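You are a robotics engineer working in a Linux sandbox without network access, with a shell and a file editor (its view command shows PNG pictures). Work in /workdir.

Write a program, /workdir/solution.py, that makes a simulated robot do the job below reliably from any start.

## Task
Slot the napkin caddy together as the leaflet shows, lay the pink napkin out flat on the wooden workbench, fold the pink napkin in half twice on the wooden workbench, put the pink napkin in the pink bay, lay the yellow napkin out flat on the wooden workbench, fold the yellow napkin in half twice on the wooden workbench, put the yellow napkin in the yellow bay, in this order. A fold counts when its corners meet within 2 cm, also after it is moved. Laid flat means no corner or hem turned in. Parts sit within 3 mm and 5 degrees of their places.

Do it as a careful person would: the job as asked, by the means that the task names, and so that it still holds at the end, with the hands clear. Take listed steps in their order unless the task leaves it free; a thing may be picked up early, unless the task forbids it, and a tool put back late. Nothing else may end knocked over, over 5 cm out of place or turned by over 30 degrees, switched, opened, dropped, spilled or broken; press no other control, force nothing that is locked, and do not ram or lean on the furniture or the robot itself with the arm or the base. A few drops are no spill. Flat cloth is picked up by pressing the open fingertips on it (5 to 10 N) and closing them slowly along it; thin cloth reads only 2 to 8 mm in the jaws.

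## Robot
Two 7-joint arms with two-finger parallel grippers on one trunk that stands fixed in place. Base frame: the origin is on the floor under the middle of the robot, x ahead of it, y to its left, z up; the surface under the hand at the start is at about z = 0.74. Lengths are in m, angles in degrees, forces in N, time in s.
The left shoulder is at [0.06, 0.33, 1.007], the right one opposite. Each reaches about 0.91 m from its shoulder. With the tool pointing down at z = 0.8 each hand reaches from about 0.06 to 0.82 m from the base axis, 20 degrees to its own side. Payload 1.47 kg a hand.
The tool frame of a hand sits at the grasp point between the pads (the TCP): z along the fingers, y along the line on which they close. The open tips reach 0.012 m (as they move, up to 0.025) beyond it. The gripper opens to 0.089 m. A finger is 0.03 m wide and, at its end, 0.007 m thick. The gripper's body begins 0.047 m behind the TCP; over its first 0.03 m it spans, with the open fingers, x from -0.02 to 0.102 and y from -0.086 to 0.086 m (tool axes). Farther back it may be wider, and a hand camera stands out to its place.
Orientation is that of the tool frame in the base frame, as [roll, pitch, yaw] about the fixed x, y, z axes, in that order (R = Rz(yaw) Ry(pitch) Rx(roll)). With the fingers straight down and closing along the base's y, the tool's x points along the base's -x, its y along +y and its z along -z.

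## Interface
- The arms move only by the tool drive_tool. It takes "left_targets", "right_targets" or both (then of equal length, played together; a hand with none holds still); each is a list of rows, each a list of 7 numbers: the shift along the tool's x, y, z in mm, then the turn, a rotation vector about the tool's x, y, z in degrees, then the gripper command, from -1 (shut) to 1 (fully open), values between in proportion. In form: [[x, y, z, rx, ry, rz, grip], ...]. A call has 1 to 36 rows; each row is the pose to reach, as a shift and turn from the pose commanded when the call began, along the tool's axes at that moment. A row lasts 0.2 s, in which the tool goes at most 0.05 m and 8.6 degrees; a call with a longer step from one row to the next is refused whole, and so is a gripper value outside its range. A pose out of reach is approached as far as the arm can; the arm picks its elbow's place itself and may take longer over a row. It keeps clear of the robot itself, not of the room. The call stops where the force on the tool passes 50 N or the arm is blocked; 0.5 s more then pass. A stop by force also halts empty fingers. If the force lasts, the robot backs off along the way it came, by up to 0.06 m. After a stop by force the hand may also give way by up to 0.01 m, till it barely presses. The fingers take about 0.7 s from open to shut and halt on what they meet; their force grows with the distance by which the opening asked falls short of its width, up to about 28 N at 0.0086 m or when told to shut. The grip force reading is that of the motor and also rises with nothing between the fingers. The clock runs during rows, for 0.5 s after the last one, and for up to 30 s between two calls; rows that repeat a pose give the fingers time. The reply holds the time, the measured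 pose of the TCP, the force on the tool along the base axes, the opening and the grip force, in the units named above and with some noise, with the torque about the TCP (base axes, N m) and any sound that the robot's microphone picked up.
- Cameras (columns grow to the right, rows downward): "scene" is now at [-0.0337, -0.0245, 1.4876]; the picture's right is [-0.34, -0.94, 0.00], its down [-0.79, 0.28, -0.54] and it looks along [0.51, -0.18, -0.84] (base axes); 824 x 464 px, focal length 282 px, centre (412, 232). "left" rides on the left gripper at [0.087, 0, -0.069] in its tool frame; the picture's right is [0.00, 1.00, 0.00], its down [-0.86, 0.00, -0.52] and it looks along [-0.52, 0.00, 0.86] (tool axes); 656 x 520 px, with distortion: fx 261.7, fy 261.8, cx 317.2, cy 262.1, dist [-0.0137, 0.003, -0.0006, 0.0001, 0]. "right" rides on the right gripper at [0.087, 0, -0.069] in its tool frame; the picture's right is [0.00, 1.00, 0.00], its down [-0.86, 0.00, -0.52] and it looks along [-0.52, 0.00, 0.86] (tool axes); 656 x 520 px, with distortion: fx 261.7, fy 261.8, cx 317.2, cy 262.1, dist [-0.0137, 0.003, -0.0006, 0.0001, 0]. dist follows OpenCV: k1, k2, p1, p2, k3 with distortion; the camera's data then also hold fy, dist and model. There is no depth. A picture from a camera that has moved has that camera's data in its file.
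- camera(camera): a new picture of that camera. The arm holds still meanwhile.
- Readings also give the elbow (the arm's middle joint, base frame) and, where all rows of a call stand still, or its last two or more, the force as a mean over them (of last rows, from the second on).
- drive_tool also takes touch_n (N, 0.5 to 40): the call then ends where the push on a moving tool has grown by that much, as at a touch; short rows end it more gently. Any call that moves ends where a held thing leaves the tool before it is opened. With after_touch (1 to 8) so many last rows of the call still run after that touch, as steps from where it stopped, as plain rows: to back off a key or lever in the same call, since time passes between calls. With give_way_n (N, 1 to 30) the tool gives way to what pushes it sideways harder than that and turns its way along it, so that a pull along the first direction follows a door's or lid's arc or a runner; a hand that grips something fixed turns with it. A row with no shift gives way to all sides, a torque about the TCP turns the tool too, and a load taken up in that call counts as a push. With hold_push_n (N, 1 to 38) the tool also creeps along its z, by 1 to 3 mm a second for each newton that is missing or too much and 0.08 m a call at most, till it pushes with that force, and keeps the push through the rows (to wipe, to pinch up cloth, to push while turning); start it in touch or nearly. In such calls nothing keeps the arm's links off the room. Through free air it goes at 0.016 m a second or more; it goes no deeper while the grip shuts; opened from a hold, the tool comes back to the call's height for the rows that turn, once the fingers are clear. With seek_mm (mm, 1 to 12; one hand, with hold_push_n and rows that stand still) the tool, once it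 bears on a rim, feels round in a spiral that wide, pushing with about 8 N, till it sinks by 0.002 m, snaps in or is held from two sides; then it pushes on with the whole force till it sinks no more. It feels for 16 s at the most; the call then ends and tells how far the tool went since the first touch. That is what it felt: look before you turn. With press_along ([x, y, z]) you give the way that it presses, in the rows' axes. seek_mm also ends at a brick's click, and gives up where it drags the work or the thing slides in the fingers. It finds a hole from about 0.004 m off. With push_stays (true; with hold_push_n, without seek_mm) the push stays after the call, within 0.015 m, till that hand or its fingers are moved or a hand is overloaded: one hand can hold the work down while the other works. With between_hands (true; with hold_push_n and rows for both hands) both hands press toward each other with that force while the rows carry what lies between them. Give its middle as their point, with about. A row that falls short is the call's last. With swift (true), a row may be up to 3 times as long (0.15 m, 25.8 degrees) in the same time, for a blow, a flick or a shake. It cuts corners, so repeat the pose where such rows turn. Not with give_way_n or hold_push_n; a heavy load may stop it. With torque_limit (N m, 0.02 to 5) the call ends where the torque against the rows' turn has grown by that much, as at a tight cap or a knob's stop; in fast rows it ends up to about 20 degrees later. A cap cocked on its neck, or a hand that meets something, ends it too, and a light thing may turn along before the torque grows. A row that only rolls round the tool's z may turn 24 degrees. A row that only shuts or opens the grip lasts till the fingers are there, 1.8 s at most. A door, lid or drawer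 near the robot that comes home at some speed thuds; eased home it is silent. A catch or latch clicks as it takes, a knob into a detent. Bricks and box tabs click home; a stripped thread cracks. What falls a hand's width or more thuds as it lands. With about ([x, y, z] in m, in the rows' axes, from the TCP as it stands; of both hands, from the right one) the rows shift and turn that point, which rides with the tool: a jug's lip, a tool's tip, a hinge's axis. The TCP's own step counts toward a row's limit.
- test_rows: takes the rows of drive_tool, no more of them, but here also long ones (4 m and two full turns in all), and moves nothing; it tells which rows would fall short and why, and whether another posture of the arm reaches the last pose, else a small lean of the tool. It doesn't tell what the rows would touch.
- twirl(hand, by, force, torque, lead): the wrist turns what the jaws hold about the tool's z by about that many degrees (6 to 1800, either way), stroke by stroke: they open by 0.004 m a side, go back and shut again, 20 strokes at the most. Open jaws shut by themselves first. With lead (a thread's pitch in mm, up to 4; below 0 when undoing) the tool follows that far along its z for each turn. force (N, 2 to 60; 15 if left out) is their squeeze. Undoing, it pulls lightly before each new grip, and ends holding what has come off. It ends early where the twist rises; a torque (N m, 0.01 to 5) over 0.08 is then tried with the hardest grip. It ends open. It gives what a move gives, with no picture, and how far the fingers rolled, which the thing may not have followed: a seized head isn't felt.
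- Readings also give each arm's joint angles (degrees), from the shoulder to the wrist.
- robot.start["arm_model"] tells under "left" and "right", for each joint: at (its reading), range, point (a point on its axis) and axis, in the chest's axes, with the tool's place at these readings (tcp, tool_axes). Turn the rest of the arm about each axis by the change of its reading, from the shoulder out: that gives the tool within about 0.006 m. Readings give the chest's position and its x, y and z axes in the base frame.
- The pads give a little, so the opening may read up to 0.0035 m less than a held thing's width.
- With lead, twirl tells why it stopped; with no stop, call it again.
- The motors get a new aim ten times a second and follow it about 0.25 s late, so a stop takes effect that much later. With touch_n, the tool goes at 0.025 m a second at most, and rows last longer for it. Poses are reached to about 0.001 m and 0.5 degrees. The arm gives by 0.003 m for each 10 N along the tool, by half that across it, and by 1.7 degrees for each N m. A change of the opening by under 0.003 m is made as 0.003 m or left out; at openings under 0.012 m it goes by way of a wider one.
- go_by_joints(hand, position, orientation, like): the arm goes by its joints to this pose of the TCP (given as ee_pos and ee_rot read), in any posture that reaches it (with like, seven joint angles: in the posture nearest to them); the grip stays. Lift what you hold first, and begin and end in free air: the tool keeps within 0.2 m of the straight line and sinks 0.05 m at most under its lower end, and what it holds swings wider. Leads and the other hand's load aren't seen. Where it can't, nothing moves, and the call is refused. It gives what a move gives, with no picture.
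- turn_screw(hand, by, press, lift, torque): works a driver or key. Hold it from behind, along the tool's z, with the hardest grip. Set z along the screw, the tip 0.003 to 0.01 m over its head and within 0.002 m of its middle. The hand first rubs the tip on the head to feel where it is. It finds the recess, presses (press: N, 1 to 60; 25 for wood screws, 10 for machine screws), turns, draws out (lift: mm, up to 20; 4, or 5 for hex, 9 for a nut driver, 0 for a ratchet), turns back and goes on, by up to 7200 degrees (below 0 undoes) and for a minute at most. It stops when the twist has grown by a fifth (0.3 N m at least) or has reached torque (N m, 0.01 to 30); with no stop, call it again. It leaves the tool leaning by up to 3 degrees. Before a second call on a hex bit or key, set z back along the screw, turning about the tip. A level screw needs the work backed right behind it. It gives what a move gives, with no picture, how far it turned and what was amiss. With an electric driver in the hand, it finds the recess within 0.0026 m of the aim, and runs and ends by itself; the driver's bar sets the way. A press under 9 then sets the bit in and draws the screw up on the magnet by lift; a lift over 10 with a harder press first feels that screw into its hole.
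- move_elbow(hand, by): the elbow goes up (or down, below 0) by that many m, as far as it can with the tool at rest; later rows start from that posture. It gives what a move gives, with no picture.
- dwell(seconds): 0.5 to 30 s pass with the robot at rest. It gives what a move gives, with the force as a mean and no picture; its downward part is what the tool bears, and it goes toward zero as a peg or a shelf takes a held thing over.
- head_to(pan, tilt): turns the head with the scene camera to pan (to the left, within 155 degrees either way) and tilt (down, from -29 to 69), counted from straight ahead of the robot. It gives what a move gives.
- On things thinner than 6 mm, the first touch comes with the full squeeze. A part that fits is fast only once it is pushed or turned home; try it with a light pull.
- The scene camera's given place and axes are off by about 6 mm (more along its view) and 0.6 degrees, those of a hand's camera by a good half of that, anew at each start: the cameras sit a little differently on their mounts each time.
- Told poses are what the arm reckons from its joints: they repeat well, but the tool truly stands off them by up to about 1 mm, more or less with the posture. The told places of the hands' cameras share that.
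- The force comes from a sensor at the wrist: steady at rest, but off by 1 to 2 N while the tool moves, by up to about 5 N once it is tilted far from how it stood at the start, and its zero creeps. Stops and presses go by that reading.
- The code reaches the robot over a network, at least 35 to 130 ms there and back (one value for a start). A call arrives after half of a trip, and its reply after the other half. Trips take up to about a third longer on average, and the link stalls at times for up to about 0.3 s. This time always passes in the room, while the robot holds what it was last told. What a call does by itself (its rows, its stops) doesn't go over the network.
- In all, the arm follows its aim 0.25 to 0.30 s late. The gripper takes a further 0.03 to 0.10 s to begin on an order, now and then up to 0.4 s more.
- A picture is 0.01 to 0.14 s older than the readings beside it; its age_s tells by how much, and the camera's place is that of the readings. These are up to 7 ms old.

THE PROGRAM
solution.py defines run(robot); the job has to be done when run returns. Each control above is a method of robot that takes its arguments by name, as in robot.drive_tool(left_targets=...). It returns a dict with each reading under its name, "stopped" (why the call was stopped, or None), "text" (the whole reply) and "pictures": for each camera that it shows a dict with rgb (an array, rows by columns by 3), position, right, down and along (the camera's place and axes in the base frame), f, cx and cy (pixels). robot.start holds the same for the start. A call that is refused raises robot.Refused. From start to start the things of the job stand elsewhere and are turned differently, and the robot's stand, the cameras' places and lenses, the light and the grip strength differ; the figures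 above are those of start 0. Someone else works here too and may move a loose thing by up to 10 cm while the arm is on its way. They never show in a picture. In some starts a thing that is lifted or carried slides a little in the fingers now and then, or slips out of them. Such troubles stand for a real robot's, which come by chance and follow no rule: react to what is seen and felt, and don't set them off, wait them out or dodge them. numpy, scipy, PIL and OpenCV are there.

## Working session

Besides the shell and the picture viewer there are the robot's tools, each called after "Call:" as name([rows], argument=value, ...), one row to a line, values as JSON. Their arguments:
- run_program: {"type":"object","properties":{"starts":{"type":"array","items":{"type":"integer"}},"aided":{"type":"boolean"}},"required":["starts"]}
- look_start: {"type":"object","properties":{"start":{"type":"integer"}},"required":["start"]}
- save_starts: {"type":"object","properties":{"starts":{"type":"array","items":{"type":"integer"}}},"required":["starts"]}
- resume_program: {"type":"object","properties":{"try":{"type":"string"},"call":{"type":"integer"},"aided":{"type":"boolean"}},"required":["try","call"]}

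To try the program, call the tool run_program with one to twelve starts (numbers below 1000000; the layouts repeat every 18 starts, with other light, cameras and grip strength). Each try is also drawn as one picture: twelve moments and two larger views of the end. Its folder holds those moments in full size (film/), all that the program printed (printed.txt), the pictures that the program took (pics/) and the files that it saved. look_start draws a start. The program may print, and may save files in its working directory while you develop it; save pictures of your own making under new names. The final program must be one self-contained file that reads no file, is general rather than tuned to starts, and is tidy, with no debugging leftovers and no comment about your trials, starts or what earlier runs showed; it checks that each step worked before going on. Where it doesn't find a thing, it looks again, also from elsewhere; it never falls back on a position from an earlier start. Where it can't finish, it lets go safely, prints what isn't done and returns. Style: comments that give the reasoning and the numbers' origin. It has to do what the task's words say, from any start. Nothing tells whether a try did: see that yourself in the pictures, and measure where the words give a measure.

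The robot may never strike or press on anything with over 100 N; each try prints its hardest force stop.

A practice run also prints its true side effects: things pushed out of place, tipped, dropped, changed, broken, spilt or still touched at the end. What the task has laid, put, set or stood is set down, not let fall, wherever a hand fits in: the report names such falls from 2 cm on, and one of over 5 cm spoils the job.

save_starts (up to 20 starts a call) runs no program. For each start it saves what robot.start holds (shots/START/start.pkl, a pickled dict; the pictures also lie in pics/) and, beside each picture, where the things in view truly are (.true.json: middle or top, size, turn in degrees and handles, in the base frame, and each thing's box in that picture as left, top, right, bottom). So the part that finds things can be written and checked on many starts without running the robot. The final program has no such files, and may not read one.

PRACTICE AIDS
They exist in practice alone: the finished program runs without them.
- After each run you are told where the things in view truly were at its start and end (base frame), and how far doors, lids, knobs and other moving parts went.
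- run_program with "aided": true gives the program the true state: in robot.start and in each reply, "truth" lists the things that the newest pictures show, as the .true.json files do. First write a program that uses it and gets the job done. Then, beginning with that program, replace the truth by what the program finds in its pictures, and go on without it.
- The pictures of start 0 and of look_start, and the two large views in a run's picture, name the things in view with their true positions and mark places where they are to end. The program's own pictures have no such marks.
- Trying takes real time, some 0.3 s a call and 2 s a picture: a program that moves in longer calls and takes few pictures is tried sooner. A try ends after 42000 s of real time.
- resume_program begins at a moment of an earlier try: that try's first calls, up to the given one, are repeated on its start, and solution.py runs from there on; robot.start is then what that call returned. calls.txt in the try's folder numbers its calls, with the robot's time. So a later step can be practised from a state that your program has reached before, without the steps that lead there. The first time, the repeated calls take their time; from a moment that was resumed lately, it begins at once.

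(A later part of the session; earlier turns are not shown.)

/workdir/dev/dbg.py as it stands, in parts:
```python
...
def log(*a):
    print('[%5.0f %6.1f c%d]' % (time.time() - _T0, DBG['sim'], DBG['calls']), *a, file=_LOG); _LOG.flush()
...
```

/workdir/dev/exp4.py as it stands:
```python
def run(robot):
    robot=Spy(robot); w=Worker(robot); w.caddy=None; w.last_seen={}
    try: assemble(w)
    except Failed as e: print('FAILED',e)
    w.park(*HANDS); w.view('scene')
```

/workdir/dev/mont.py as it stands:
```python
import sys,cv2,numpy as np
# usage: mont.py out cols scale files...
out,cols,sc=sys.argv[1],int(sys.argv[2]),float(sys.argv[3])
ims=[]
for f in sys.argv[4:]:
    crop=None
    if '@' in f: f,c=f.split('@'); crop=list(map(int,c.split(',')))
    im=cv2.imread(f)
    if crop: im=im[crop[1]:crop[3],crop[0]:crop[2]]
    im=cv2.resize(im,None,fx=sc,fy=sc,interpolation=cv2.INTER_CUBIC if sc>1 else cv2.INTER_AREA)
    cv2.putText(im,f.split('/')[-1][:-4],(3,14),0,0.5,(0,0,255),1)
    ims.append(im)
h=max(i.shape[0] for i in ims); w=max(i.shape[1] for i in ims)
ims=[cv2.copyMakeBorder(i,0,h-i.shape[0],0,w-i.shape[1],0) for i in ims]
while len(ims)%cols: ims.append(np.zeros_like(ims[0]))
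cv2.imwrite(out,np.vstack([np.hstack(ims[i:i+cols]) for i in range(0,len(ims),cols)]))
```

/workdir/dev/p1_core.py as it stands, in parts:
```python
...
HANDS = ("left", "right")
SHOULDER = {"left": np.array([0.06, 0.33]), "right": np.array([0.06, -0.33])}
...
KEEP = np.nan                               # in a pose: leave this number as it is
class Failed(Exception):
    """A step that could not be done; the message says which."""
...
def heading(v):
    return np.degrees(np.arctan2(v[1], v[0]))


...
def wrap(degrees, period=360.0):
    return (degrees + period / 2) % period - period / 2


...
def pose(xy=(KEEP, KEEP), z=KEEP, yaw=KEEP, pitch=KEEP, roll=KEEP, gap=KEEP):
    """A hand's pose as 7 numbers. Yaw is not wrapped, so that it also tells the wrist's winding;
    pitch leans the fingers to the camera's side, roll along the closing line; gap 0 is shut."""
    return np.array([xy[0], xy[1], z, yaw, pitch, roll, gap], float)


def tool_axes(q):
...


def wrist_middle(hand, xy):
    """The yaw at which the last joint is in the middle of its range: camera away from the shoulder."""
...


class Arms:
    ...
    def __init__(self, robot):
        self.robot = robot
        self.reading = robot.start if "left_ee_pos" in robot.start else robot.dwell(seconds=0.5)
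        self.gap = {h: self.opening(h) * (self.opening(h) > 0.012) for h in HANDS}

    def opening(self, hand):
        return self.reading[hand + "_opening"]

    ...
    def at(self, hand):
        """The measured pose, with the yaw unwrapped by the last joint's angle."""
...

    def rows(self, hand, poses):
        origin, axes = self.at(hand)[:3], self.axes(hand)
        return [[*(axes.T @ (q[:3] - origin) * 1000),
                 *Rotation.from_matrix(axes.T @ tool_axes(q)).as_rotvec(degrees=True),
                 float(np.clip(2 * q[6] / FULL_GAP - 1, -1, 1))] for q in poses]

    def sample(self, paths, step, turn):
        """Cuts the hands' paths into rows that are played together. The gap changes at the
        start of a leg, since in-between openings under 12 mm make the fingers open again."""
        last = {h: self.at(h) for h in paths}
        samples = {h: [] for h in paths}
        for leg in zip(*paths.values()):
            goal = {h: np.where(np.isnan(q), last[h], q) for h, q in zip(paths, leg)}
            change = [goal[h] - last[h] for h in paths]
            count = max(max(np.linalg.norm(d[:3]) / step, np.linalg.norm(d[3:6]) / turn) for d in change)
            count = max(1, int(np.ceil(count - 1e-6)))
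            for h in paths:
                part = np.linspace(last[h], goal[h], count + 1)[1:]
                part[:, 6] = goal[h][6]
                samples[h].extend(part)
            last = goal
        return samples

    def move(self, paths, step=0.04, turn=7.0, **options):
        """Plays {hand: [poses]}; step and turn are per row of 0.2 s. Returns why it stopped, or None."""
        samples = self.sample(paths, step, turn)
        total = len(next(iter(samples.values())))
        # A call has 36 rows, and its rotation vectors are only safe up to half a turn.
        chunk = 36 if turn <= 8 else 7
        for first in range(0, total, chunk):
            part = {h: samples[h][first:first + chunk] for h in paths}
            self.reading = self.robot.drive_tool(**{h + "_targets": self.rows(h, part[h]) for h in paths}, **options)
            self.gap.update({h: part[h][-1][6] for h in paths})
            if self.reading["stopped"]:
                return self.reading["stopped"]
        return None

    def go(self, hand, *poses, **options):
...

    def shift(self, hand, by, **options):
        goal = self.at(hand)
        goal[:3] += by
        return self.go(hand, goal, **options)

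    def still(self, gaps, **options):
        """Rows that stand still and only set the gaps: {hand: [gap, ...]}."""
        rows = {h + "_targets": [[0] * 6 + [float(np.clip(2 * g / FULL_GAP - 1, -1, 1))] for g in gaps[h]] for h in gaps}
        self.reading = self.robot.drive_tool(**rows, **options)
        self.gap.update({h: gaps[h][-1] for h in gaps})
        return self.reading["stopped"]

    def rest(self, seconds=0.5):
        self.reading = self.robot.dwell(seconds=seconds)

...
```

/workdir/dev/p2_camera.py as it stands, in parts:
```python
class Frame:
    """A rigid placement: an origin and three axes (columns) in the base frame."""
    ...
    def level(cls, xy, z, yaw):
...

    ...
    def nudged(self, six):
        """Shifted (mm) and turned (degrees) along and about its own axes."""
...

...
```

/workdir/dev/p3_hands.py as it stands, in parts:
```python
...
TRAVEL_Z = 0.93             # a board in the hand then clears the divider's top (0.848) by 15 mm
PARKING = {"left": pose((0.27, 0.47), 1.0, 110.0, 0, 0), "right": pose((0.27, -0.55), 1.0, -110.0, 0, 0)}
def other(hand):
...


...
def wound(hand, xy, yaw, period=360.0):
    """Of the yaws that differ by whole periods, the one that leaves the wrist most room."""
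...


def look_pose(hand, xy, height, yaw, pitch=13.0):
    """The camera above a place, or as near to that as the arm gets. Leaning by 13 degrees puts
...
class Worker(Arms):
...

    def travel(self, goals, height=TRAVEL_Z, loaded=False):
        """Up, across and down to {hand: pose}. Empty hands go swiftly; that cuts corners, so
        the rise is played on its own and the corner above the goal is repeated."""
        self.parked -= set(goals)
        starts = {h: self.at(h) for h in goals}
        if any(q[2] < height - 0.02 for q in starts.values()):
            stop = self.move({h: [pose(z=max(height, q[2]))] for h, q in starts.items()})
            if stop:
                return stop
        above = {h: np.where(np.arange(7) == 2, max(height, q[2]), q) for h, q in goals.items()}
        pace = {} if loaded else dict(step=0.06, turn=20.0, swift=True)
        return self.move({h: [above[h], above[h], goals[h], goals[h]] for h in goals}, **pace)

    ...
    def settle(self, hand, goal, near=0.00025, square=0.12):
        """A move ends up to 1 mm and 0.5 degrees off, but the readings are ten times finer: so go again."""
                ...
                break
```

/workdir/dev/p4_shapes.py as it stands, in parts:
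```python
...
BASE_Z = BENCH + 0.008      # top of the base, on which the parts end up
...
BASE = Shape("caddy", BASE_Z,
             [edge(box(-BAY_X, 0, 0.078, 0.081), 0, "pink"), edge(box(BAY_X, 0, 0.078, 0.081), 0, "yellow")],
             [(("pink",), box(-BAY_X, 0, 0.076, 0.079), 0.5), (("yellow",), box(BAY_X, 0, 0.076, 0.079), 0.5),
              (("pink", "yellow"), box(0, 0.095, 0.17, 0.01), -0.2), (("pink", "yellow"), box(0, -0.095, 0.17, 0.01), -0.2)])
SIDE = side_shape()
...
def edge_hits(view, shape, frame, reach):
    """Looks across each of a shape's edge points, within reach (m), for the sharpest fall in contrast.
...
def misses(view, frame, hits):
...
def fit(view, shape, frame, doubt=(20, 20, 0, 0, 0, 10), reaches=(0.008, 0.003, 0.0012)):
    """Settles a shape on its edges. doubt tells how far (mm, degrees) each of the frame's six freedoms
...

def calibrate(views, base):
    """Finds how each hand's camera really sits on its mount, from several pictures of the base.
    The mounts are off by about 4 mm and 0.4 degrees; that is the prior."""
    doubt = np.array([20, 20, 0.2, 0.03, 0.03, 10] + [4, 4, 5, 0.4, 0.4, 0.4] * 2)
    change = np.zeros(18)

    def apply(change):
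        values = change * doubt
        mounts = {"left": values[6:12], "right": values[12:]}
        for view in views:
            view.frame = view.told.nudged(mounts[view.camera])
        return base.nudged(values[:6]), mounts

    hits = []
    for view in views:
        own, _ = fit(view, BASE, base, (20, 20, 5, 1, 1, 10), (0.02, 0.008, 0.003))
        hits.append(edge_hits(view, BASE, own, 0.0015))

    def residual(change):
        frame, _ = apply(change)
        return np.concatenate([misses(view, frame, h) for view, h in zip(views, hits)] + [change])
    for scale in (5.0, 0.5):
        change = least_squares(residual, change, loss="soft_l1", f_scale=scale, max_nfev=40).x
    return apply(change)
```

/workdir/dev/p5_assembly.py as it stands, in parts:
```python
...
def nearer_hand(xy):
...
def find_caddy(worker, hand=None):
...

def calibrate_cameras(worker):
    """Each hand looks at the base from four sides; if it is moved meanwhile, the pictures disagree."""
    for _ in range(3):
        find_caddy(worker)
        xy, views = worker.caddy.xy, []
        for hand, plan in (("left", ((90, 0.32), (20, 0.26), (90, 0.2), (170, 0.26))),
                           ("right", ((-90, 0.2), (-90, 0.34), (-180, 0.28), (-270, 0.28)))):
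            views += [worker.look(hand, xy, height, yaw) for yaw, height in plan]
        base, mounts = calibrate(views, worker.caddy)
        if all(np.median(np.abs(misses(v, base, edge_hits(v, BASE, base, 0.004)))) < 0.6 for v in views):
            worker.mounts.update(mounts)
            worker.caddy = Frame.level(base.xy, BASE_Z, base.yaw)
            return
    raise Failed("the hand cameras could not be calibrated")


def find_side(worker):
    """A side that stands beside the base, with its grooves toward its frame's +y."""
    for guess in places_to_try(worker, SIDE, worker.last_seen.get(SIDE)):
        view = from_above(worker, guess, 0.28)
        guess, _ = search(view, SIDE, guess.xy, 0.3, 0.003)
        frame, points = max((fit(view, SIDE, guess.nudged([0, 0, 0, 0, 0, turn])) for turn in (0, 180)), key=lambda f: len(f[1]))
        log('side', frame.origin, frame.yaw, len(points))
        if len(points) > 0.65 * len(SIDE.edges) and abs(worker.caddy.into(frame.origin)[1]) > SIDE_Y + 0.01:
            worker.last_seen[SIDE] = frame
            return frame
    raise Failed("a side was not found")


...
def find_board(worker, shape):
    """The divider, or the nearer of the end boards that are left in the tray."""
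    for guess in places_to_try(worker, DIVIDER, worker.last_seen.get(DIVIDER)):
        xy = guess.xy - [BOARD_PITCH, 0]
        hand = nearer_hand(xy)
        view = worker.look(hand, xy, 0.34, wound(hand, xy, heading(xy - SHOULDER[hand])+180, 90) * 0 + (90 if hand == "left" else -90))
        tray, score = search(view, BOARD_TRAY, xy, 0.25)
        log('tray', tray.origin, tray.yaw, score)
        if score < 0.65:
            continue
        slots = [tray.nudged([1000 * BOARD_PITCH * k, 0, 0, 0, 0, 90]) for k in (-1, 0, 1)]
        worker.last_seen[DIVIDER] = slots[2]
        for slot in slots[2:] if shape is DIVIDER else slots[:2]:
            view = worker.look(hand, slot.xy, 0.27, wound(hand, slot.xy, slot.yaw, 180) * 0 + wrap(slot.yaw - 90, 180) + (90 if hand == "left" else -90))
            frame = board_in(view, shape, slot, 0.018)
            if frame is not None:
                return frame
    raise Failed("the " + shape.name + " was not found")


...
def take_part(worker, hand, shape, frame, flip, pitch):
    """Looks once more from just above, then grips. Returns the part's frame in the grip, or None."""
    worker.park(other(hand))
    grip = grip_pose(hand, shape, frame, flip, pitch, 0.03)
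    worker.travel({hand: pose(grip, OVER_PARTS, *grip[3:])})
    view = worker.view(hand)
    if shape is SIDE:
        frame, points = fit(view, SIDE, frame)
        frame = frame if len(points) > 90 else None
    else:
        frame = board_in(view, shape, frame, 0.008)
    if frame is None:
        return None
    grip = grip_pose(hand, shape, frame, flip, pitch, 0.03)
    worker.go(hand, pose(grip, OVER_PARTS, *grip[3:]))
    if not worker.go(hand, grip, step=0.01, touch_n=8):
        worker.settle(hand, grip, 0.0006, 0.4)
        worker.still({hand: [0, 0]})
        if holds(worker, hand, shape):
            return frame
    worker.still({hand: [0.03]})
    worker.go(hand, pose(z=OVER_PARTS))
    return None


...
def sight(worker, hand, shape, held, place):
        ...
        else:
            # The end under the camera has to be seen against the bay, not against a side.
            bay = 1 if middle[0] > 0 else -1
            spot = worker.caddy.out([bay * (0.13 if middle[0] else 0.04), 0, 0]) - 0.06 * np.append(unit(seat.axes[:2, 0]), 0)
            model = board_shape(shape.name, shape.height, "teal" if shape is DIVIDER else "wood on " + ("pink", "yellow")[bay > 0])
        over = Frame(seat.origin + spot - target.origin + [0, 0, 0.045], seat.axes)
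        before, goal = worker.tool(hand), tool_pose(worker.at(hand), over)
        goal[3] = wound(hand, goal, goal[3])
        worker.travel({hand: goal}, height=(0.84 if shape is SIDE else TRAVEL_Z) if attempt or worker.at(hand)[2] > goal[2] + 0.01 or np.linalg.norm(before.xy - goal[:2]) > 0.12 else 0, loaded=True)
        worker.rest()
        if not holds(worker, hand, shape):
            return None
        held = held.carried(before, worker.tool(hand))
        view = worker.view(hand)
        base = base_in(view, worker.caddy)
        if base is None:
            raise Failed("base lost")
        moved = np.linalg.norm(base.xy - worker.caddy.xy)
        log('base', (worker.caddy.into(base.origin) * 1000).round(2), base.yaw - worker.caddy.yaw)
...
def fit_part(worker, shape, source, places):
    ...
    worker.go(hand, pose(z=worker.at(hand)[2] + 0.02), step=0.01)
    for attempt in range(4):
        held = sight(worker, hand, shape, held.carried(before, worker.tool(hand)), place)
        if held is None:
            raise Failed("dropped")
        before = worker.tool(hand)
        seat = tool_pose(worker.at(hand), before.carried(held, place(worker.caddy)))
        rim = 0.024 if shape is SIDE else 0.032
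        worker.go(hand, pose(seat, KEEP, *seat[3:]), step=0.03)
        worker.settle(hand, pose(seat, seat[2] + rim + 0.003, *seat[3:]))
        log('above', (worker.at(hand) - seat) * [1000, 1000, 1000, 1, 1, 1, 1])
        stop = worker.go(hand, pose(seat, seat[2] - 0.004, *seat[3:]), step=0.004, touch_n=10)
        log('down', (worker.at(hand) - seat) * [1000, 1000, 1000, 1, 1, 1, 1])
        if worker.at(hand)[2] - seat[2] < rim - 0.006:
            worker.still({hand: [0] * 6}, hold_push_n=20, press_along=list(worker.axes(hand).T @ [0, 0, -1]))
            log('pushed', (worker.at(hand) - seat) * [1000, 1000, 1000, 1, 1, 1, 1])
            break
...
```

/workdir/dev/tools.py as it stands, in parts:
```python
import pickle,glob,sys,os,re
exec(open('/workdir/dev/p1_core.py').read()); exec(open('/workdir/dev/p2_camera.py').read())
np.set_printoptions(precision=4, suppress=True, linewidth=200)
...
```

```bash
cd /workdir && python3 - <<'E'
s=open('dev/p1_core.py').read()
s=s.replace('''        self.gap = {h: self.opening(h) * (self.opening(h) > 0.012) for h in HANDS}
''','''        self.gap = {h: self.opening(h) * (self.opening(h) > 0.012) for h in HANDS}
        self.aim = {h: self.at(h) for h in HANDS}
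''')
s=s.replace('''    def rows(self, hand, poses):
        origin, axes = self.at(hand)[:3], self.axes(hand)
''','''    def arrived(self, hand, planned=None):
        """Keeps track of the commanded pose, from which rows count. The tool lands up to 0.5 mm and
        0.25 degrees beside it, anew each time, so the readings only correct it by a third."""
        self.aim[hand] = self.at(hand)
        if planned is not None:
            off = self.aim[hand] - planned
            if np.abs(off[:3]).max() < 0.0015 and np.abs(off[3:6]).max() < 0.7:
                self.aim[hand] = planned + off / 3

    def rows(self, hand, poses):
        origin, axes = self.aim[hand][:3], tool_axes(self.aim[hand])
''')
s=s.replace("last = {h: self.at(h) for h in paths}","last = {h: self.aim[h] for h in paths}")
s=s.replace('''            self.gap.update({h: part[h][-1][6] for h in paths})
            if''','''            for h in paths:
                self.gap[h] = part[h][-1][6]
                self.arrived(h, None if self.reading["stopped"] else part[h][-1])
            if''')
s=s.replace('''        goal = self.at(hand)
        goal[:3] += by''','''        goal = self.aim[hand].copy()
        goal[:3] += by''')
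s=s.replace('''        self.gap.update({h: gaps[h][-1] for h in gaps})
        return''','''        for h in gaps:
            self.gap[h] = self.aim[h][6] = gaps[h][-1]
            self.arrived(h, None if options else self.aim[h])
        return''')
s=s.replace('''    def rest(self''','''    def swing(self, hand, goal):
        """To a pose by the joints, elbow straight up. Rows alone let the elbow wander, and near the
        shoulder that can leave the first joint at its end."""
        mirror = 1 if hand == "right" else -1
        like = [mirror * heading(goal[:2] - SHOULDER[hand]), 20, 0, 100, 0, 70, mirror * (wrist_middle(hand, goal) - goal[3])]
        turn = Rotation.from_matrix(tool_axes(goal)).as_euler("xyz", degrees=True)
        try:
            self.reading = self.robot.go_by_joints(hand=hand, position=goal[:3].tolist(), orientation=turn.tolist(), like=like)
            self.arrived(hand, np.append(goal[:6], self.gap[hand]))
        except self.robot.Refused:
            self.go(hand, goal)

    def rest(self''')
open('dev/p1_core.py','w').write(s)

s=open('dev/p3_hands.py').read()
a=s.index("    def travel(")
s=s[:a]+'''    def travel(self, goals, height=TRAVEL_Z):
        """Empty hands go up, across and down to {hand: pose}."""
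        self.parked -= set(goals)
        far = [h for h, q in goals.items() if np.linalg.norm(q[:2] - self.aim[h][:2]) > 0.1 or abs(q[3] - self.aim[h][3]) > 40]
        low = [h for h in goals if self.aim[h][2] < (height if h in far else min(height, goals[h][2])) - 0.01]
        if low:
            self.move({h: [pose(z=height)] for h in low})
        for h in far:
            self.swing(h, np.where(np.arange(7) == 2, max(height, goals[h][2]), goals[h]))
        return self.move({h: [pose(q, max(q[2], self.aim[h][2]), *q[3:]), q, q] for h, q in goals.items()})

    def park(self, *hands):
        goals = {h: PARKING[h] for h in hands if h not in self.parked}
        if goals:
            self.travel(goals)
            self.parked |= set(goals)

    def look(self, hand, xy, height, yaw, pitch=13.0):
        """A picture from above a place, with the other hand out of the way."""
        self.park(other(hand))
        self.travel({hand: look_pose(hand, xy, height, yaw, pitch)})
        return self.view(hand)
'''
open('dev/p3_hands.py','w').write(s)

s=open('dev/p4_shapes.py').read()
a=s.index("def calibrate(")
s=s[:a]+'''def calibrate(views, base):
    """Finds how each hand's camera really sits on its mount, from several pictures of the base.
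    The mounts are off by about 4 mm and 0.4 degrees, each told pose by 0.4 mm and 0.05 degrees.
    Returns the base, the mounts, and the most that any picture had to be shifted (mm)."""
    doubt = np.array([20, 20, 0.3, 0.03, 0.03, 10] + [4, 4, 5, 0.4, 0.4, 0.4] * 2 + [0.4, 0.4, 0.4, 0.05, 0.05, 0.05] * len(views))
    hits = []
    for view in views:
        own, _ = fit(view, BASE, base, (20, 20, 5, 1, 1, 10), (0.02, 0.008, 0.003))
        found = edge_hits(view, BASE, own, 0.0015)
        hits.append([part[np.abs(misses(view, own, found)) < 0.8] for part in found])

    def residual(change):
        values = (change * doubt).reshape(-1, 6)
        frame = base.nudged(values[0])
        for view, own in zip(views, values[3:]):
            view.frame = view.told.nudged(values[1 + HANDS.index(view.camera)]).nudged(own)
        # Edges are found to 0.2 px, but neighbouring points err alike: each counts as 0.5 px.
        return np.concatenate([misses(view, frame, h) / 0.5 for view, h in zip(views, hits)] + [change])

    values = (least_squares(residual, np.zeros(len(doubt)), max_nfev=15).x * doubt).reshape(-1, 6)
    strain = np.abs(values[3:, :3]).max() if min(len(h[0]) for h in hits) > 100 else np.inf
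    return base.nudged(values[0]), dict(zip(HANDS, values[1:3])), strain
'''
open('dev/p4_shapes.py','w').write(s)

s=open('dev/p5_assembly.py').read()
a=s.index("def calibrate_cameras"); b=s.index("def find_side")
s=s[:a]+'''def calibrate_cameras(worker):
    """Each hand looks at the base from several sides and heights, also off its middle, or a turn of the
    camera could not be told from a turn of the base. If it is moved meanwhile, the pictures disagree."""
    plan = {"left": ((-0.12, 0.1, 90, 0.32), (0.12, 0.15, 90, 0.32), (0, 0, 90, 0.18), (0, 0.05, 15, 0.3), (0, 0.15, 185, 0.28)),
            "right": ((0.12, 0, -90, 0.3), (-0.12, 0, -90, 0.3), (0, 0, -90, 0.18), (0, -0.12, -180, 0.28), (0, 0, -270, 0.28))}
    for _ in range(3):
        find_caddy(worker)
        views = [worker.look(hand, worker.caddy.xy + [x, y], height, yaw) for hand in HANDS for x, y, yaw, height in plan[hand]]
        base, mounts, strain = calibrate(views, worker.caddy)
        log('CAL', base.origin, base.yaw, mounts, strain)
        if strain < 1.5:
            worker.mounts.update(mounts)
            worker.caddy = Frame.level(base.xy, BASE_Z, base.yaw)
            return
    raise Failed("the hand cameras could not be calibrated")


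'''+s[b:]
s=s.replace('''wound(hand, xy, heading(xy - SHOULDER[hand])+180, 90) * 0 + (90 if hand == "left" else -90))''','''inward)''').replace('''        hand = nearer_hand(xy)
''','''        hand = nearer_hand(xy)
        inward = 90 if hand == "left" else -90          # the camera leads, which saves reach
''').replace('''wound(hand, slot.xy, slot.yaw, 180) * 0 + wrap(slot.yaw - 90, 180) + (90 if hand == "left" else -90))''','''inward + wrap(slot.yaw - 90, 180))''')
s=s.replace("        worker.settle(hand, grip, 0.0006, 0.4)\n","")
s=s.replace('''        worker.travel({hand: goal}, height=(0.84 if shape is SIDE else TRAVEL_Z) if attempt or worker.at(hand)[2] > goal[2] + 0.01 or np.linalg.norm(before.xy - goal[:2]) > 0.12 else 0, loaded=True)
        worker.rest()
''','''        clear = goal[2] if shape is SIDE or np.linalg.norm(before.xy - goal[:2]) < 0.1 else TRAVEL_Z
        worker.go(hand, pose(z=clear), pose(goal, clear, *goal[3:]), goal, goal, goal, step=0.03)
''')
a=s.index("        worker.go(hand, pose(seat, KEEP"); b=s.index("        worker.view(hand)\n        worker.go(hand, pose(z=seat[2] + 0.045))")
s=s[:a]+'''        above = pose(seat, seat[2] + rim + 0.004, *seat[3:])
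        worker.go(hand, pose(seat, KEEP, *seat[3:]), step=0.03)
        worker.go(hand, above)
        log('above', (worker.at(hand) - seat) * [1000, 1000, 1000, 1, 1, 1, 1])
        stop = worker.go(hand, pose(seat, seat[2] - 0.004, *seat[3:]), step=0.004, touch_n=8)
        log('down', (worker.at(hand) - seat) * [1000, 1000, 1000, 1, 1, 1, 1])
        down = (tool_axes(seat).T @ [0, 0, -1]).tolist()
        if worker.at(hand)[2] - seat[2] > rim - 0.008:
            worker.view(hand)
            worker.still({hand: [0] * 2}, hold_push_n=14, seek_mm=3, press_along=down)
            log('sought', (worker.at(hand) - seat) * [1000, 1000, 1000, 1, 1, 1, 1])
        if worker.at(hand)[2] - seat[2] < rim - 0.008:
            worker.still({hand: [0] * 6}, hold_push_n=15, press_along=down)
            log('pushed', (worker.at(hand) - seat) * [1000, 1000, 1000, 1, 1, 1, 1])
            break
'''+s[b:]
open('dev/p5_assembly.py','w').write(s)
E
dev/build.sh p1_core.py p2_camera.py p3_hands.py p4_shapes.py p5_assembly.py dbg.py exp4.py
```

```text
(no output)
```

Call:
run_program(starts=[21,32,29], aided=true)

```text
start 21: the program ran to its end; ended at 289 s after 185 calls; force stops 0; side effects: none; picture: runs/013_start21/film.png
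truly, at the start (base frame, m): caddy side middle [0.553, -0.348, 0.762], turned -88.0 degrees; caddy side middle [0.551, -0.298, 0.762], turned 92.0 degrees; caddy end board middle [0.615, 0.111, 0.776], turned -90.0 degrees; caddy end board middle [0.675, 0.111, 0.776], turned -90.0 degrees; caddy divider middle [0.735, 0.111, 0.796], turned -90.0 degrees; pink napkin middle [0.47, 0.436, 0.76], its own corners [[0.451, 0.489, 0.741], [0.429, 0.393, 0.74], [0.532, 0.409, 0.741], [0.48, 0.537, 0.741]], 24% lying open; wooden workbench top [0.698, -0.21, 0.74], turned -90.0 degrees; pink bay top [0.439, -0.14, 0.748], turned -90.0 degrees; yellow napkin middle [0.668, 0.355, 0.759], its own corners [[0.716, 0.447, 0.756], [0.672, 0.395, 0.741], [0.582, 0.295, 0.741], [0.718, 0.369, 0.773]], 21% lying open; yellow bay top [0.606, -0.14, 0.748], turned -90.0 degrees; napkin caddy middle [0.523, -0.14, 0.756], turned -90.0 degrees
truly, at the end (base frame, m): caddy side middle [0.524, -0.227, 0.764], turned -90.0 degrees; caddy side middle [0.524, -0.053, 0.764], turned 90.0 degrees; caddy end board middle [0.357, -0.141, 0.778], turned -90.0 degrees; caddy end board middle [0.675, 0.111, 0.776], turned -90.0 degrees; caddy divider middle [0.735, 0.111, 0.796], turned -90.0 degrees; pink napkin middle [0.47, 0.436, 0.76], its own corners [[0.451, 0.489, 0.741], [0.429, 0.393, 0.74], [0.532, 0.409, 0.741], [0.48, 0.537, 0.741]], 24% lying open; wooden workbench top [0.698, -0.21, 0.74], turned -90.0 degrees; pink bay top [0.44, -0.14, 0.748], turned -90.0 degrees; yellow napkin middle [0.668, 0.355, 0.759], its own corners [[0.716, 0.447, 0.756], [0.672, 0.395, 0.741], [0.582, 0.295, 0.741], [0.718, 0.369, 0.773]], 21% lying open; yellow bay top [0.607, -0.14, 0.748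], turned -90.0 degrees; narrow tray middle [0.552, -0.323, 0.747], turned -88.0 degrees
FAILED no end board

start 32: the program ran to its end; ended at 235 s after 164 calls; force stops 0; side effects: caddy end0 is still touched; picture: runs/013_start32/film.png
truly, at the start (base frame, m): caddy side middle [0.517, -0.445, 0.762], turned -89.0 degrees; caddy side middle [0.517, -0.395, 0.762], turned 91.0 degrees; caddy end board middle [0.648, 0.022, 0.776], turned -103.0 degrees; caddy end board middle [0.706, 0.008, 0.776], turned -103.0 degrees; caddy divider middle [0.765, -0.005, 0.796], turned -103.0 degrees; pink napkin middle [0.451, 0.324, 0.758], its own corners [[0.44, 0.317, 0.744], [0.382, 0.256, 0.751], [0.488, 0.257, 0.741], [0.531, 0.432, 0.741]], 36% lying open; wooden workbench top [0.698, -0.31, 0.74], turned -90.0 degrees; pink bay top [0.439, -0.24, 0.748], turned -90.0 degrees; yellow napkin middle [0.725, 0.288, 0.755], its own corners [[0.774, 0.382, 0.755], [0.74, 0.326, 0.741], [0.639, 0.191, 0.741], [0.768, 0.342, 0.785]], 25% lying open; yellow bay top [0.606, -0.24, 0.748], turned -90.0 degrees; napkin caddy middle [0.523, -0.24, 0.756], turned -90.0 degrees; narrow tray middle [0.517, -0.42, 0.747], turned -89.0 degrees; board tray middle [0.706, 0.008, 0.751], turned -103.0 degrees
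truly, at the end (base frame, m): caddy side middle [0.523, -0.327, 0.764], turned -90.0 degrees; caddy side middle [0.523, -0.153, 0.764], turned 90.0 degrees; caddy end board middle [0.27, 0.468, 0.961], turned -70.0 degrees; caddy end board middle [0.706, 0.008, 0.776], turned -103.0 degrees; caddy divider middle [0.765, -0.005, 0.796], turned -103.0 degrees; pink napkin middle [0.451, 0.324, 0.758], its own corners [[0.44, 0.317, 0.744], [0.382, 0.256, 0.751], [0.488, 0.257, 0.741], [0.531, 0.432, 0.741]], 36% lying open; wooden workbench top [0.698, -0.31, 0.74], turned -90.0 degrees; pink bay top [0.44, -0.24, 0.748], turned -90.0 degrees; yellow napkin middle [0.725, 0.288, 0.755], its own corners [[0.774, 0.382, 0.755], [0.74, 0.326, 0.741], [0.639, 0.191, 0.741], [0.768, 0.342, 0.785]], 25% lying open; yellow bay top [0.607, -0.24, 0.748], turned -90.0 degrees; narrow tray middle [0.517, -0.421, 0.747], turned -89.0 degrees
FAILED no end board

start 29: the program ran to its end; ended at 285 s after 186 calls; force stops 0; side effects: caddy end0 is still touched; picture: runs/013_start29/film.png
truly, at the start (base frame, m): caddy side middle [0.468, -0.49, 0.762], turned -90.0 degrees; caddy side middle [0.468, -0.44, 0.762], turned 90.0 degrees; caddy end board middle [0.571, -0.029, 0.776], turned -89.0 degrees; caddy end board middle [0.631, -0.028, 0.776], turned -89.0 degrees; caddy divider middle [0.691, -0.028, 0.796], turned -89.0 degrees; pink napkin middle [0.283, 0.268, 0.763], its own corners [[0.307, 0.266, 0.751], [0.271, 0.194, 0.745], [0.341, 0.222, 0.741], [0.336, 0.329, 0.741]], 21% lying open; wooden workbench top [0.598, -0.36, 0.74], turned -90.0 degrees; pink bay top [0.482, -0.282, 0.748], turned 93.0 degrees; yellow napkin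 middle [0.485, 0.229, 0.752], its own corners [[0.556, 0.327, 0.752], [0.521, 0.268, 0.741], [0.389, 0.121, 0.741], [0.485, 0.282, 0.756]], 30% lying open; yellow bay top [0.316, -0.29, 0.748], turned 93.0 degrees; napkin caddy middle [0.399, -0.286, 0.756], turned 93.0 degrees; board tray middle [0.631, -0.028, 0.751], turned -89.0 degrees; narrow tray middle [0.468, -0.465, 0.747], turned -90.0 degrees
truly, at the end (base frame, m): caddy side middle [0.404, -0.372, 0.764], turned -87.0 degrees; caddy side middle [0.396, -0.198, 0.764], turned 93.0 degrees; caddy end board middle [0.271, 0.469, 0.961], turned -70.0 degrees; caddy end board middle [0.567, -0.277, 0.778], turned -87.0 degrees; caddy divider middle [0.4, -0.286, 0.798], turned -87.0 degrees; pink napkin middle [0.283, 0.268, 0.763], its own corners [[0.307, 0.266, 0.751], [0.271, 0.194, 0.745], [0.341, 0.222, 0.741], [0.336, 0.329, 0.741]], 21% lying open; wooden workbench top [0.598, -0.36, 0.74], turned -90.0 degrees; pink bay top [0.483, -0.282, 0.748], turned 93.0 degrees; yellow napkin middle [0.485, 0.229, 0.752], its own corners [[0.556, 0.327, 0.752], [0.521, 0.268, 0.741], [0.389, 0.121, 0.741], [0.485, 0.282, 0.756]], 30% lying open; yellow bay top [0.316, -0.289, 0.748], turned 93.0 degrees; narrow tray middle [0.468, -0.464, 0.747], turned -90.0 degrees; napkin caddy middle [0.4, -0.286, 0.756], turned 93.0 degrees
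```

```bash
cd /workdir && for r in 21 32 29; do echo == $r; grep -E "^\S+ *[0-9]* +[0-9.]+ c[0-9]+\] [A-Za-z]" runs/013_start$r/log.txt | sed 's/^\[ *[0-9]* *[0-9.]* //; s/\([0-9]\.[0-9][0-9]\)[0-9]* /\1 /g; s/  */ /g' | cut -c1-170 | grep -vE "side \[|tray|above"; done; grep -h "seek" runs/013_*/log.txt | sed 's/press_along.*}//' | cut -c1-420 | head
```

```text
== 21
c43] CAL [ 0.52 -0.13 0.74 ] -0.09 {'left': array([ 0.8589, -1.0571, 1.5962, -0.13 , -0.0056, -0.0167]), 'right': array([-0.42 , 4.49 , 1.6251, 0.34 , 0.0816, -0.4865])} 
c49] GRIP side right 180 0
c58] base [-0.2 -0.17 0. ] -0.09982009441857725
c58] held [-0.09 0.84 -0.15] [0. 0.11 0.08] 118 15
c61] down [ 0.73 0.43 -0.14 0.10 0.19 0.00 0. ]
c62] pushed [ 1.13 0.43 -0.34 0.10 0.39 0.00 0. ]
c67] top [ 0.43 0.33 19.15 0.10 0.29 0.00 0. ]
c72] GRIP side right 0 0
c81] base [-0.1 -0.19 0. ] 0.15393368164033094
c81] held [ 0.21 -1.06 0.09] [ 0. -0.1 -0.12] 108 12
c84] down [ 0.59 0.10 0.18 -0.05 0.20 0.10 0. ]
c85] pushed [ 0.69 0.20 0.08 -0.15 0.20 0.10 0. ]
c90] top [ 0.19 0.10 19.38 -0.15 0.20 0.10 0. ]
c100] end board [0.61 0.11 0.74 ] 89.86 52 54
c100] GRIP end board left 0 0
c102] end board [0.61 0.11 0.74 ] 89.82 44 44
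c108] base [0.92 0.56 0. ] -0.08613871919713639
c108] held [0.2 0.55 0. ] [ 0. 0. -0.11] 44 10
c111] down [ 0.58 -0.65 -0.2 0.14 -0.1 0.1 0. ]
c112] pushed [ 0.58 -0.95 -0.3 0.14 -0.1 0.2 0. ]
c117] top [ 0.58 -0.05 18.3 0.24 -0.1 -0. 0. ]
c124] end board [0.60 0.11 0.74 ] 90.24 17 17
c124] GRIP end board right 180 10
c129] end board [0.60 0.11 0.74 ] 89.59 17 9
c137] end board [0.61 0.11 0.74 ] 89.95 16 17
c137] GRIP end board right 180 10
c142] end board [0.61 0.11 0.74 ] 89.60 3 17
c150] end board [0.60 0.11 0.74 ] 90.02 17 13
c150] GRIP end board right 180 10
c155] end board [0.60 0.11 0.74 ] 89.59 17 12
c163] end board [0.61 0.11 0.74 ] 89.74 16 17
c163] GRIP end board right 180 10
c168] end board [0.61 0.11 0.74 ] 90.09 2 17
c176] end board [0.60 0.11 0.74 ] 89.75 17 16
c176] GRIP end board right 180 10
c181] end board [0.60 0.11 0.74 ] 89.65 17 10
== 32
c43] CAL [ 0.52 -0.24 0.74 ] 0.02 {'left': array([ 2.6982, 1.8335, 0.4509, -0.0083, -0.34 , -0.1161]), 'right': array([-3.5123, -0.4134, 2.5007, 0.2315, -0.3341, -0.2389]
c49] GRIP side right 0 0
c58] base [-0.69 -0.07 0. ] 0.05449576361688317
c58] held [0.63 1.02 0.02] [ 0. -0.08 -0.08] 116 7
c61] down [-0.16 0.53 0.01 0.11 0.02 -0.10 0. ]
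c62] pushed [ 0.23 0.63 -0.08 0.01 0.02 -0.00 0. ]
c67] top [ 0.43 0.53 19.21 0.11 0.02 -0.10 0. ]
c72] GRIP side right 180 0
c81] base [0.17 0.4 0. ] -0.08366346543441625
c81] held [-0.23 -1.77 0.03] [-0. 0.08 -0.03] 115 9
c84] down [ 0.52 0.33 -0.17 0.23 0.01 -0.10 0. ]
c85] pushed [ 0.72 0.33 -0.17 0.23 0.01 -0.10 0. ]
c90] top [ 0.32 0.03 19.03 -0.26 0.11 -0.10 0. ]
c100] end board [0.64 0.02 0.74 ] 76.89 50 51
c100] GRIP end board left 0 0
c102] end board [0.64 0.02 0.74 ] 76.93 34 43
c108] base [ 0.45 -0.08 0. ] 0.17191160847702078
c108] held [0.59 0.43 0. ] [ 0. -0. -0.19] 54 10
c111] down [-0.09 -0.53 14.8 0.07 0.5 0.2 0. ]
c112] pushed [ 0.40 -2.13 14.6 0.07 0.5 -0.1 0. ]
c117] top [-0.09 -1.83 19.8 -0.42 0.1 -0.1 0. ]
c126] end board [0.65 0.02 0.74 ] 76.93 16 17
c126] GRIP end board right 180 0
c128] end board [0.65 0.02 0.74 ] 76.70 10 16
c134] end board [0.65 0.02 0.74 ] 76.62 15 17
c134] GRIP end board right 180 0
c136] end board [0.65 0.02 0.74 ] 76.74 5 16
c142] end board [0.65 0.02 0.74 ] 76.78 17 17
c142] GRIP end board right 180 0
c144] end board [0.65 0.02 0.74 ] 76.96 4 17
c150] end board [0.65 0.02 0.74 ] 77.02 17 17
c150] GRIP end board right 180 0
c152] end board [0.65 0.02 0.74 ] 76.83 4 17
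c158] end board [0.65 0.02 0.74 ] 76.95 17 17
c158] GRIP end board right 180 0
c160] end board [0.65 0.02 0.74 ] 76.93 8 16
== 29
c43] CAL [ 0.39 -0.28 0.74 ] -177.00 {'left': array([ 0.1997, -3.4919, -9.4361, -0.0637, -0.0242, -0.05 ]), 'right': array([-0.2152, -1.4091, -5.2576, -0.2456, 0.06 , 0.3
c49] GRIP side right 180 0
c58] base [ 0.23 -0.27 0. ] -0.06977154690605403
c58] held [-0.65 0.71 -0.08] [0. 0.14 0.15] 128 20
c61] down [ 0.03 0.39 -0.27 -0.15 0.06 0.00 0. ]
c62] pushed [ 0.33 0.39 -0.27 -0.25 0.06 -0.09 0. ]
c67] top [-0.16 0.39 18.62 -0.25 -0.03 0.00 0. ]
c72] GRIP side right 0 0
c81] base [-0.45 -0.3 0. ] -0.07887717240470238
c81] held [ 0.7 -0.87 -0.24] [ 0. -0.29 -0.07] 132 24
c84] down [ 0.11 0.07 -0.54 -0.08 0.11 -0.10 0. ]
c85] pushed [ 0.41 0.27 -0.54 -0.08 0.11 -0.10 0. ]
c90] top [ 0.31 0.47 18.75 -0.08 0.21 -0.10 0. ]
c100] end board [ 0.57 -0.02 0.74 ] 90.60 53 54
c100] GRIP end board left 0 0
c105] end board [ 0.56 -0.02 0.74 ] 90.62 39 44
c111] base [0.04 0.09 0. ] -0.027475099854086693
c111] held [-1.34 5.4 0. ] [ 0. -0. 4.56] 19 8
c114] down [ 0.14 -0.94 25.5 -0.02 -0.1 -0.1 0. ]
c116] sought [ 0.74 -2.74 15.6 0.37 -2.2 -0.4 0. ]
c117] pushed [ 1.14 -5.34 15.2 0.27 -1.9 -0.2 0. ]
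c122] top [ 1.14 -3.44 17.7 0.27 -2.3 -0.3 0. ]
c131] end board [ 0.57 -0.02 0.74 ] 90.44 14 17
c131] GRIP end board right 180 0
c133] end board [ 0.57 -0.02 0.74 ] 90.61 0 16
c138] end board [ 0.57 -0.02 0.74 ] 90.43 3 18
c140] end board [ 0.63 -0.02 0.74 ] 90.64 42 54
c140] GRIP end board right 180 0
c142] end board [ 0.63 -0.02 0.74 ] 90.57 33 44
c148] base [-0.55 -0.67 0. ] 0.05027879076925501
c148] held [ 0.92 0.37 -0. ] [0. 0. 0.13] 44 10
c151] down [ 0.35 0.18 0.2 0.03 -0.1 -0.1 0. ]
c152] pushed [ 1.35 0.08 0.1 0.03 -0.1 -0.2 0. ]
c157] top [ 0.65 0.08 20. 0.03 -0.1 -0.1 0. ]
c164] divider [ 0.69 -0.02 0.74 ] 90.66 54 54
c164] GRIP divider right 180 10
c166] divider [ 0.69 -0.02 0.74 ] 90.63 54 54
c172] base [-0.46 1.06 0. ] -0.06915056917404172
c172] held [-0.28 -0.43 -0. ] [-0. 0. 0.18] 92 10
c175] down [ 1.04 0.07 0. -0.18 -0.1 0. 0. ]
c176] pushed [ 2.94 -0.02 0. -0.08 -0.1 -0.1 0. ]
c181] top [ 1.44 0.67 20.9 -0.18 -0.2 0.1 0. ]
[  400  189.1 c116]    {'hold_push_n': 14, 'seek_mm': 3, ' l[0.238, -0.2945, 0.8288][179.6, 2.2, -91.6] F[-0.56, -0.04, 6.01] o0.0079 j7=-12 stopped in row 2 (left hand): it sank and bears again, or is held from two sides; the commanded pose is now the measured one
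```

```bash
cd /workdir && for r in 32 29; do grep -E " c1(0[5-9]|1[0-7])\]" runs/013_start$r/log.txt | sed 's/press_along.*}//' | cut -c15-330; done; python3 dev/mont.py dev/v.png 3 1.0 runs/013_start32/v0{24,25}.png runs/013_start29/v0{24,25,26}.png; ls runs/013_start32/film
```

```text
c105]     l[0.6473, 0.0207, 0.8112][179.8, -0.1, -103.4] F[0.09, -0.15, 0.21] o0.0081 j7=-71 
c106]     l[0.6472, 0.0215, 0.8313][179.8, -0.1, -103.4] F[-0.1, 0.0, -0.7] o0.0081 j7=-71 
c107]     l[0.3923, -0.1807, 0.8568][-179.9, -0.1, -90.4] F[0.12, -0.39, -1.08] o0.0081 j7=-28 
c108]    pic v026 left
c108] base [ 0.45 -0.08  0.  ] 0.17191160847702078
c108] held [0.59 0.43 0.  ] [ 0.   -0.   -0.19] 54 10
c109]     l[0.3564, -0.2412, 0.8561][-180.0, 0.0, -89.8] F[-0.2, 0.4, -1.0] o0.0081 j7=-21 
c110]     l[0.3558, -0.2431, 0.8504][179.9, -0.1, -89.9] F[0.0, -0.4, -0.9] o0.0081 j7=-21 
c110] above [-0.0912 -0.9359 37.2     0.0706  0.      0.1     0.    ]
c111]    {'touch_n': 8} l[0.3558, -0.2427, 0.828][-180.0, -0.6, -89.9] F[0.2, -0.2, 0.1] o0.0081 j7=-21 stopped in row 9 (left hand): the force on the tool changed by as much as was asked; the commanded pose now lies on the row's line, as far along as the tool got
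c111] down [-0.0912 -0.5359 14.8     0.0706  0.5     0.2     0.    ]
c112]    {'hold_push_n': 15, ' l[0.3563, -0.2443, 0.8278][179.7, -0.6, -89.9] F[-1.65, 4.7, 12.35] o0.0081 j7=-21 
c112] pushed [ 0.4088 -2.1359 14.6     0.0706  0.5    -0.1     0.    ]
c113]     l[0.3562, -0.2441, 0.8277][179.7, -0.6, -89.9] F[-0.09, 0.06, 0.08] o0.0300 j7=-21 
c114]     l[0.3551, -0.2432, 0.8332][179.7, -0.1, -90.4] F[0.2, 0.2, -0.1] o0.0300 j7=-22 
c115]    pic v027 left
c116]     l[0.3553, -0.2431, 0.8331][179.8, -0.1, -90.3] F[0.18, 0.11, -0.04] o0.0081 j7=-22 
c117]    {'touch_n': 8} l[0.3558, -0.244, 0.833][179.7, -0.2, -90.4] F[0.2, 0.1, -0.3] o0.0081 j7=-22 stopped in row 3 (left hand): the force on the tool changed by as much as was asked; the commanded pose now lies on the row's line, as far along as the tool got
c117] top [-0.0912 -1.8359 19.8    -0.4294  0.1    -0.1     0.    ]
c105]    pic v025 left
c105] end board [ 0.5697 -0.0288  0.746 ] 90.6292496855492 39 44
c106]     l[0.5699, -0.029, 0.8899][-180.0, 0.0, -89.3] F[0.3, 0.3, 0.0] o0.0300 j7=-53 
c107]    {'touch_n': 8} l[0.5696, -0.0285, 0.8109][-180.0, 0.0, -89.3] F[0.0, 0.2, -0.2] o0.0300 j7=-53 
c108]     l[0.5699, -0.0284, 0.8112][-180.0, 0.0, -89.6] F[0.02, 0.13, 0.0] o0.0079 j7=-53 
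c109]     l[0.5698, -0.0284, 0.8324][-180.0, -0.1, -89.6] F[0.0, 0.2, -0.8] o0.0079 j7=-53 
c110]     l[0.2652, -0.2305, 0.8572][179.9, 0.0, -87.7] F[-0.11, -0.28, -0.86] o0.0079 j7=-14 
c111]    pic v026 left
c111] base [0.04 0.09 0.  ] -0.027475099854086693
c111] held [-1.34  5.4   0.  ] [ 0.   -0.    4.56] 19 8
c112]     l[0.2376, -0.2911, 0.8571][-179.7, 0.1, -92.1] F[-0.1, 0.4, -0.8] o0.0079 j7=-13 
c113]     l[0.2371, -0.2914, 0.8493][-179.7, 0.1, -92.1] F[-0.1, 0.1, -0.5] o0.0079 j7=-13 
c113] above [-0.1508  0.3515 36.1    -0.1256 -0.1     0.3     0.    ]
c114]    {'touch_n': 8} l[0.2374, -0.2927, 0.8387][179.9, 0.1, -92.0] F[0.0, -0.2, -0.7] o0.0079 j7=-13 stopped in row 6 (left hand): the force on the tool changed by as much as was asked; the commanded pose now lies on the row's line, as far along as the tool got
c114] down [ 0.1492 -0.9485 25.5    -0.0256 -0.1    -0.1     0.    ]
c115]    pic v027 left
c116]    {'hold_push_n': 14, 'seek_mm': 3, ' l[0.238, -0.2945, 0.8288][179.6, 2.2, -91.6] F[-0.56, -0.04, 6.01] o0.0079 j7=-12 stopped in row 2 (left hand): it sank and bears again, or is held from two sides; the commanded pose is now the measured one
c116] sought [ 0.7492 -2.7485 15.6     0.3744 -2.2    -0.4     0.    ]
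c117]    {'hold_push_n': 15, ' l[0.2384, -0.2971, 0.8284][179.8, 1.9, -91.7] F[-1.46, 2.92, 11.72] o0.0079 j7=-12 
c117] pushed [ 1.1492 -5.3485 15.2     0.2744 -1.9    -0.2     0.    ]
00_0s.png
01_12s.png
02_30s.png
03_52s.png
04_68s.png
05_89s.png
06_106s.png
07_130s.png
08_146s.png
09_188s.png
10_222s.png
11_235s.png
```

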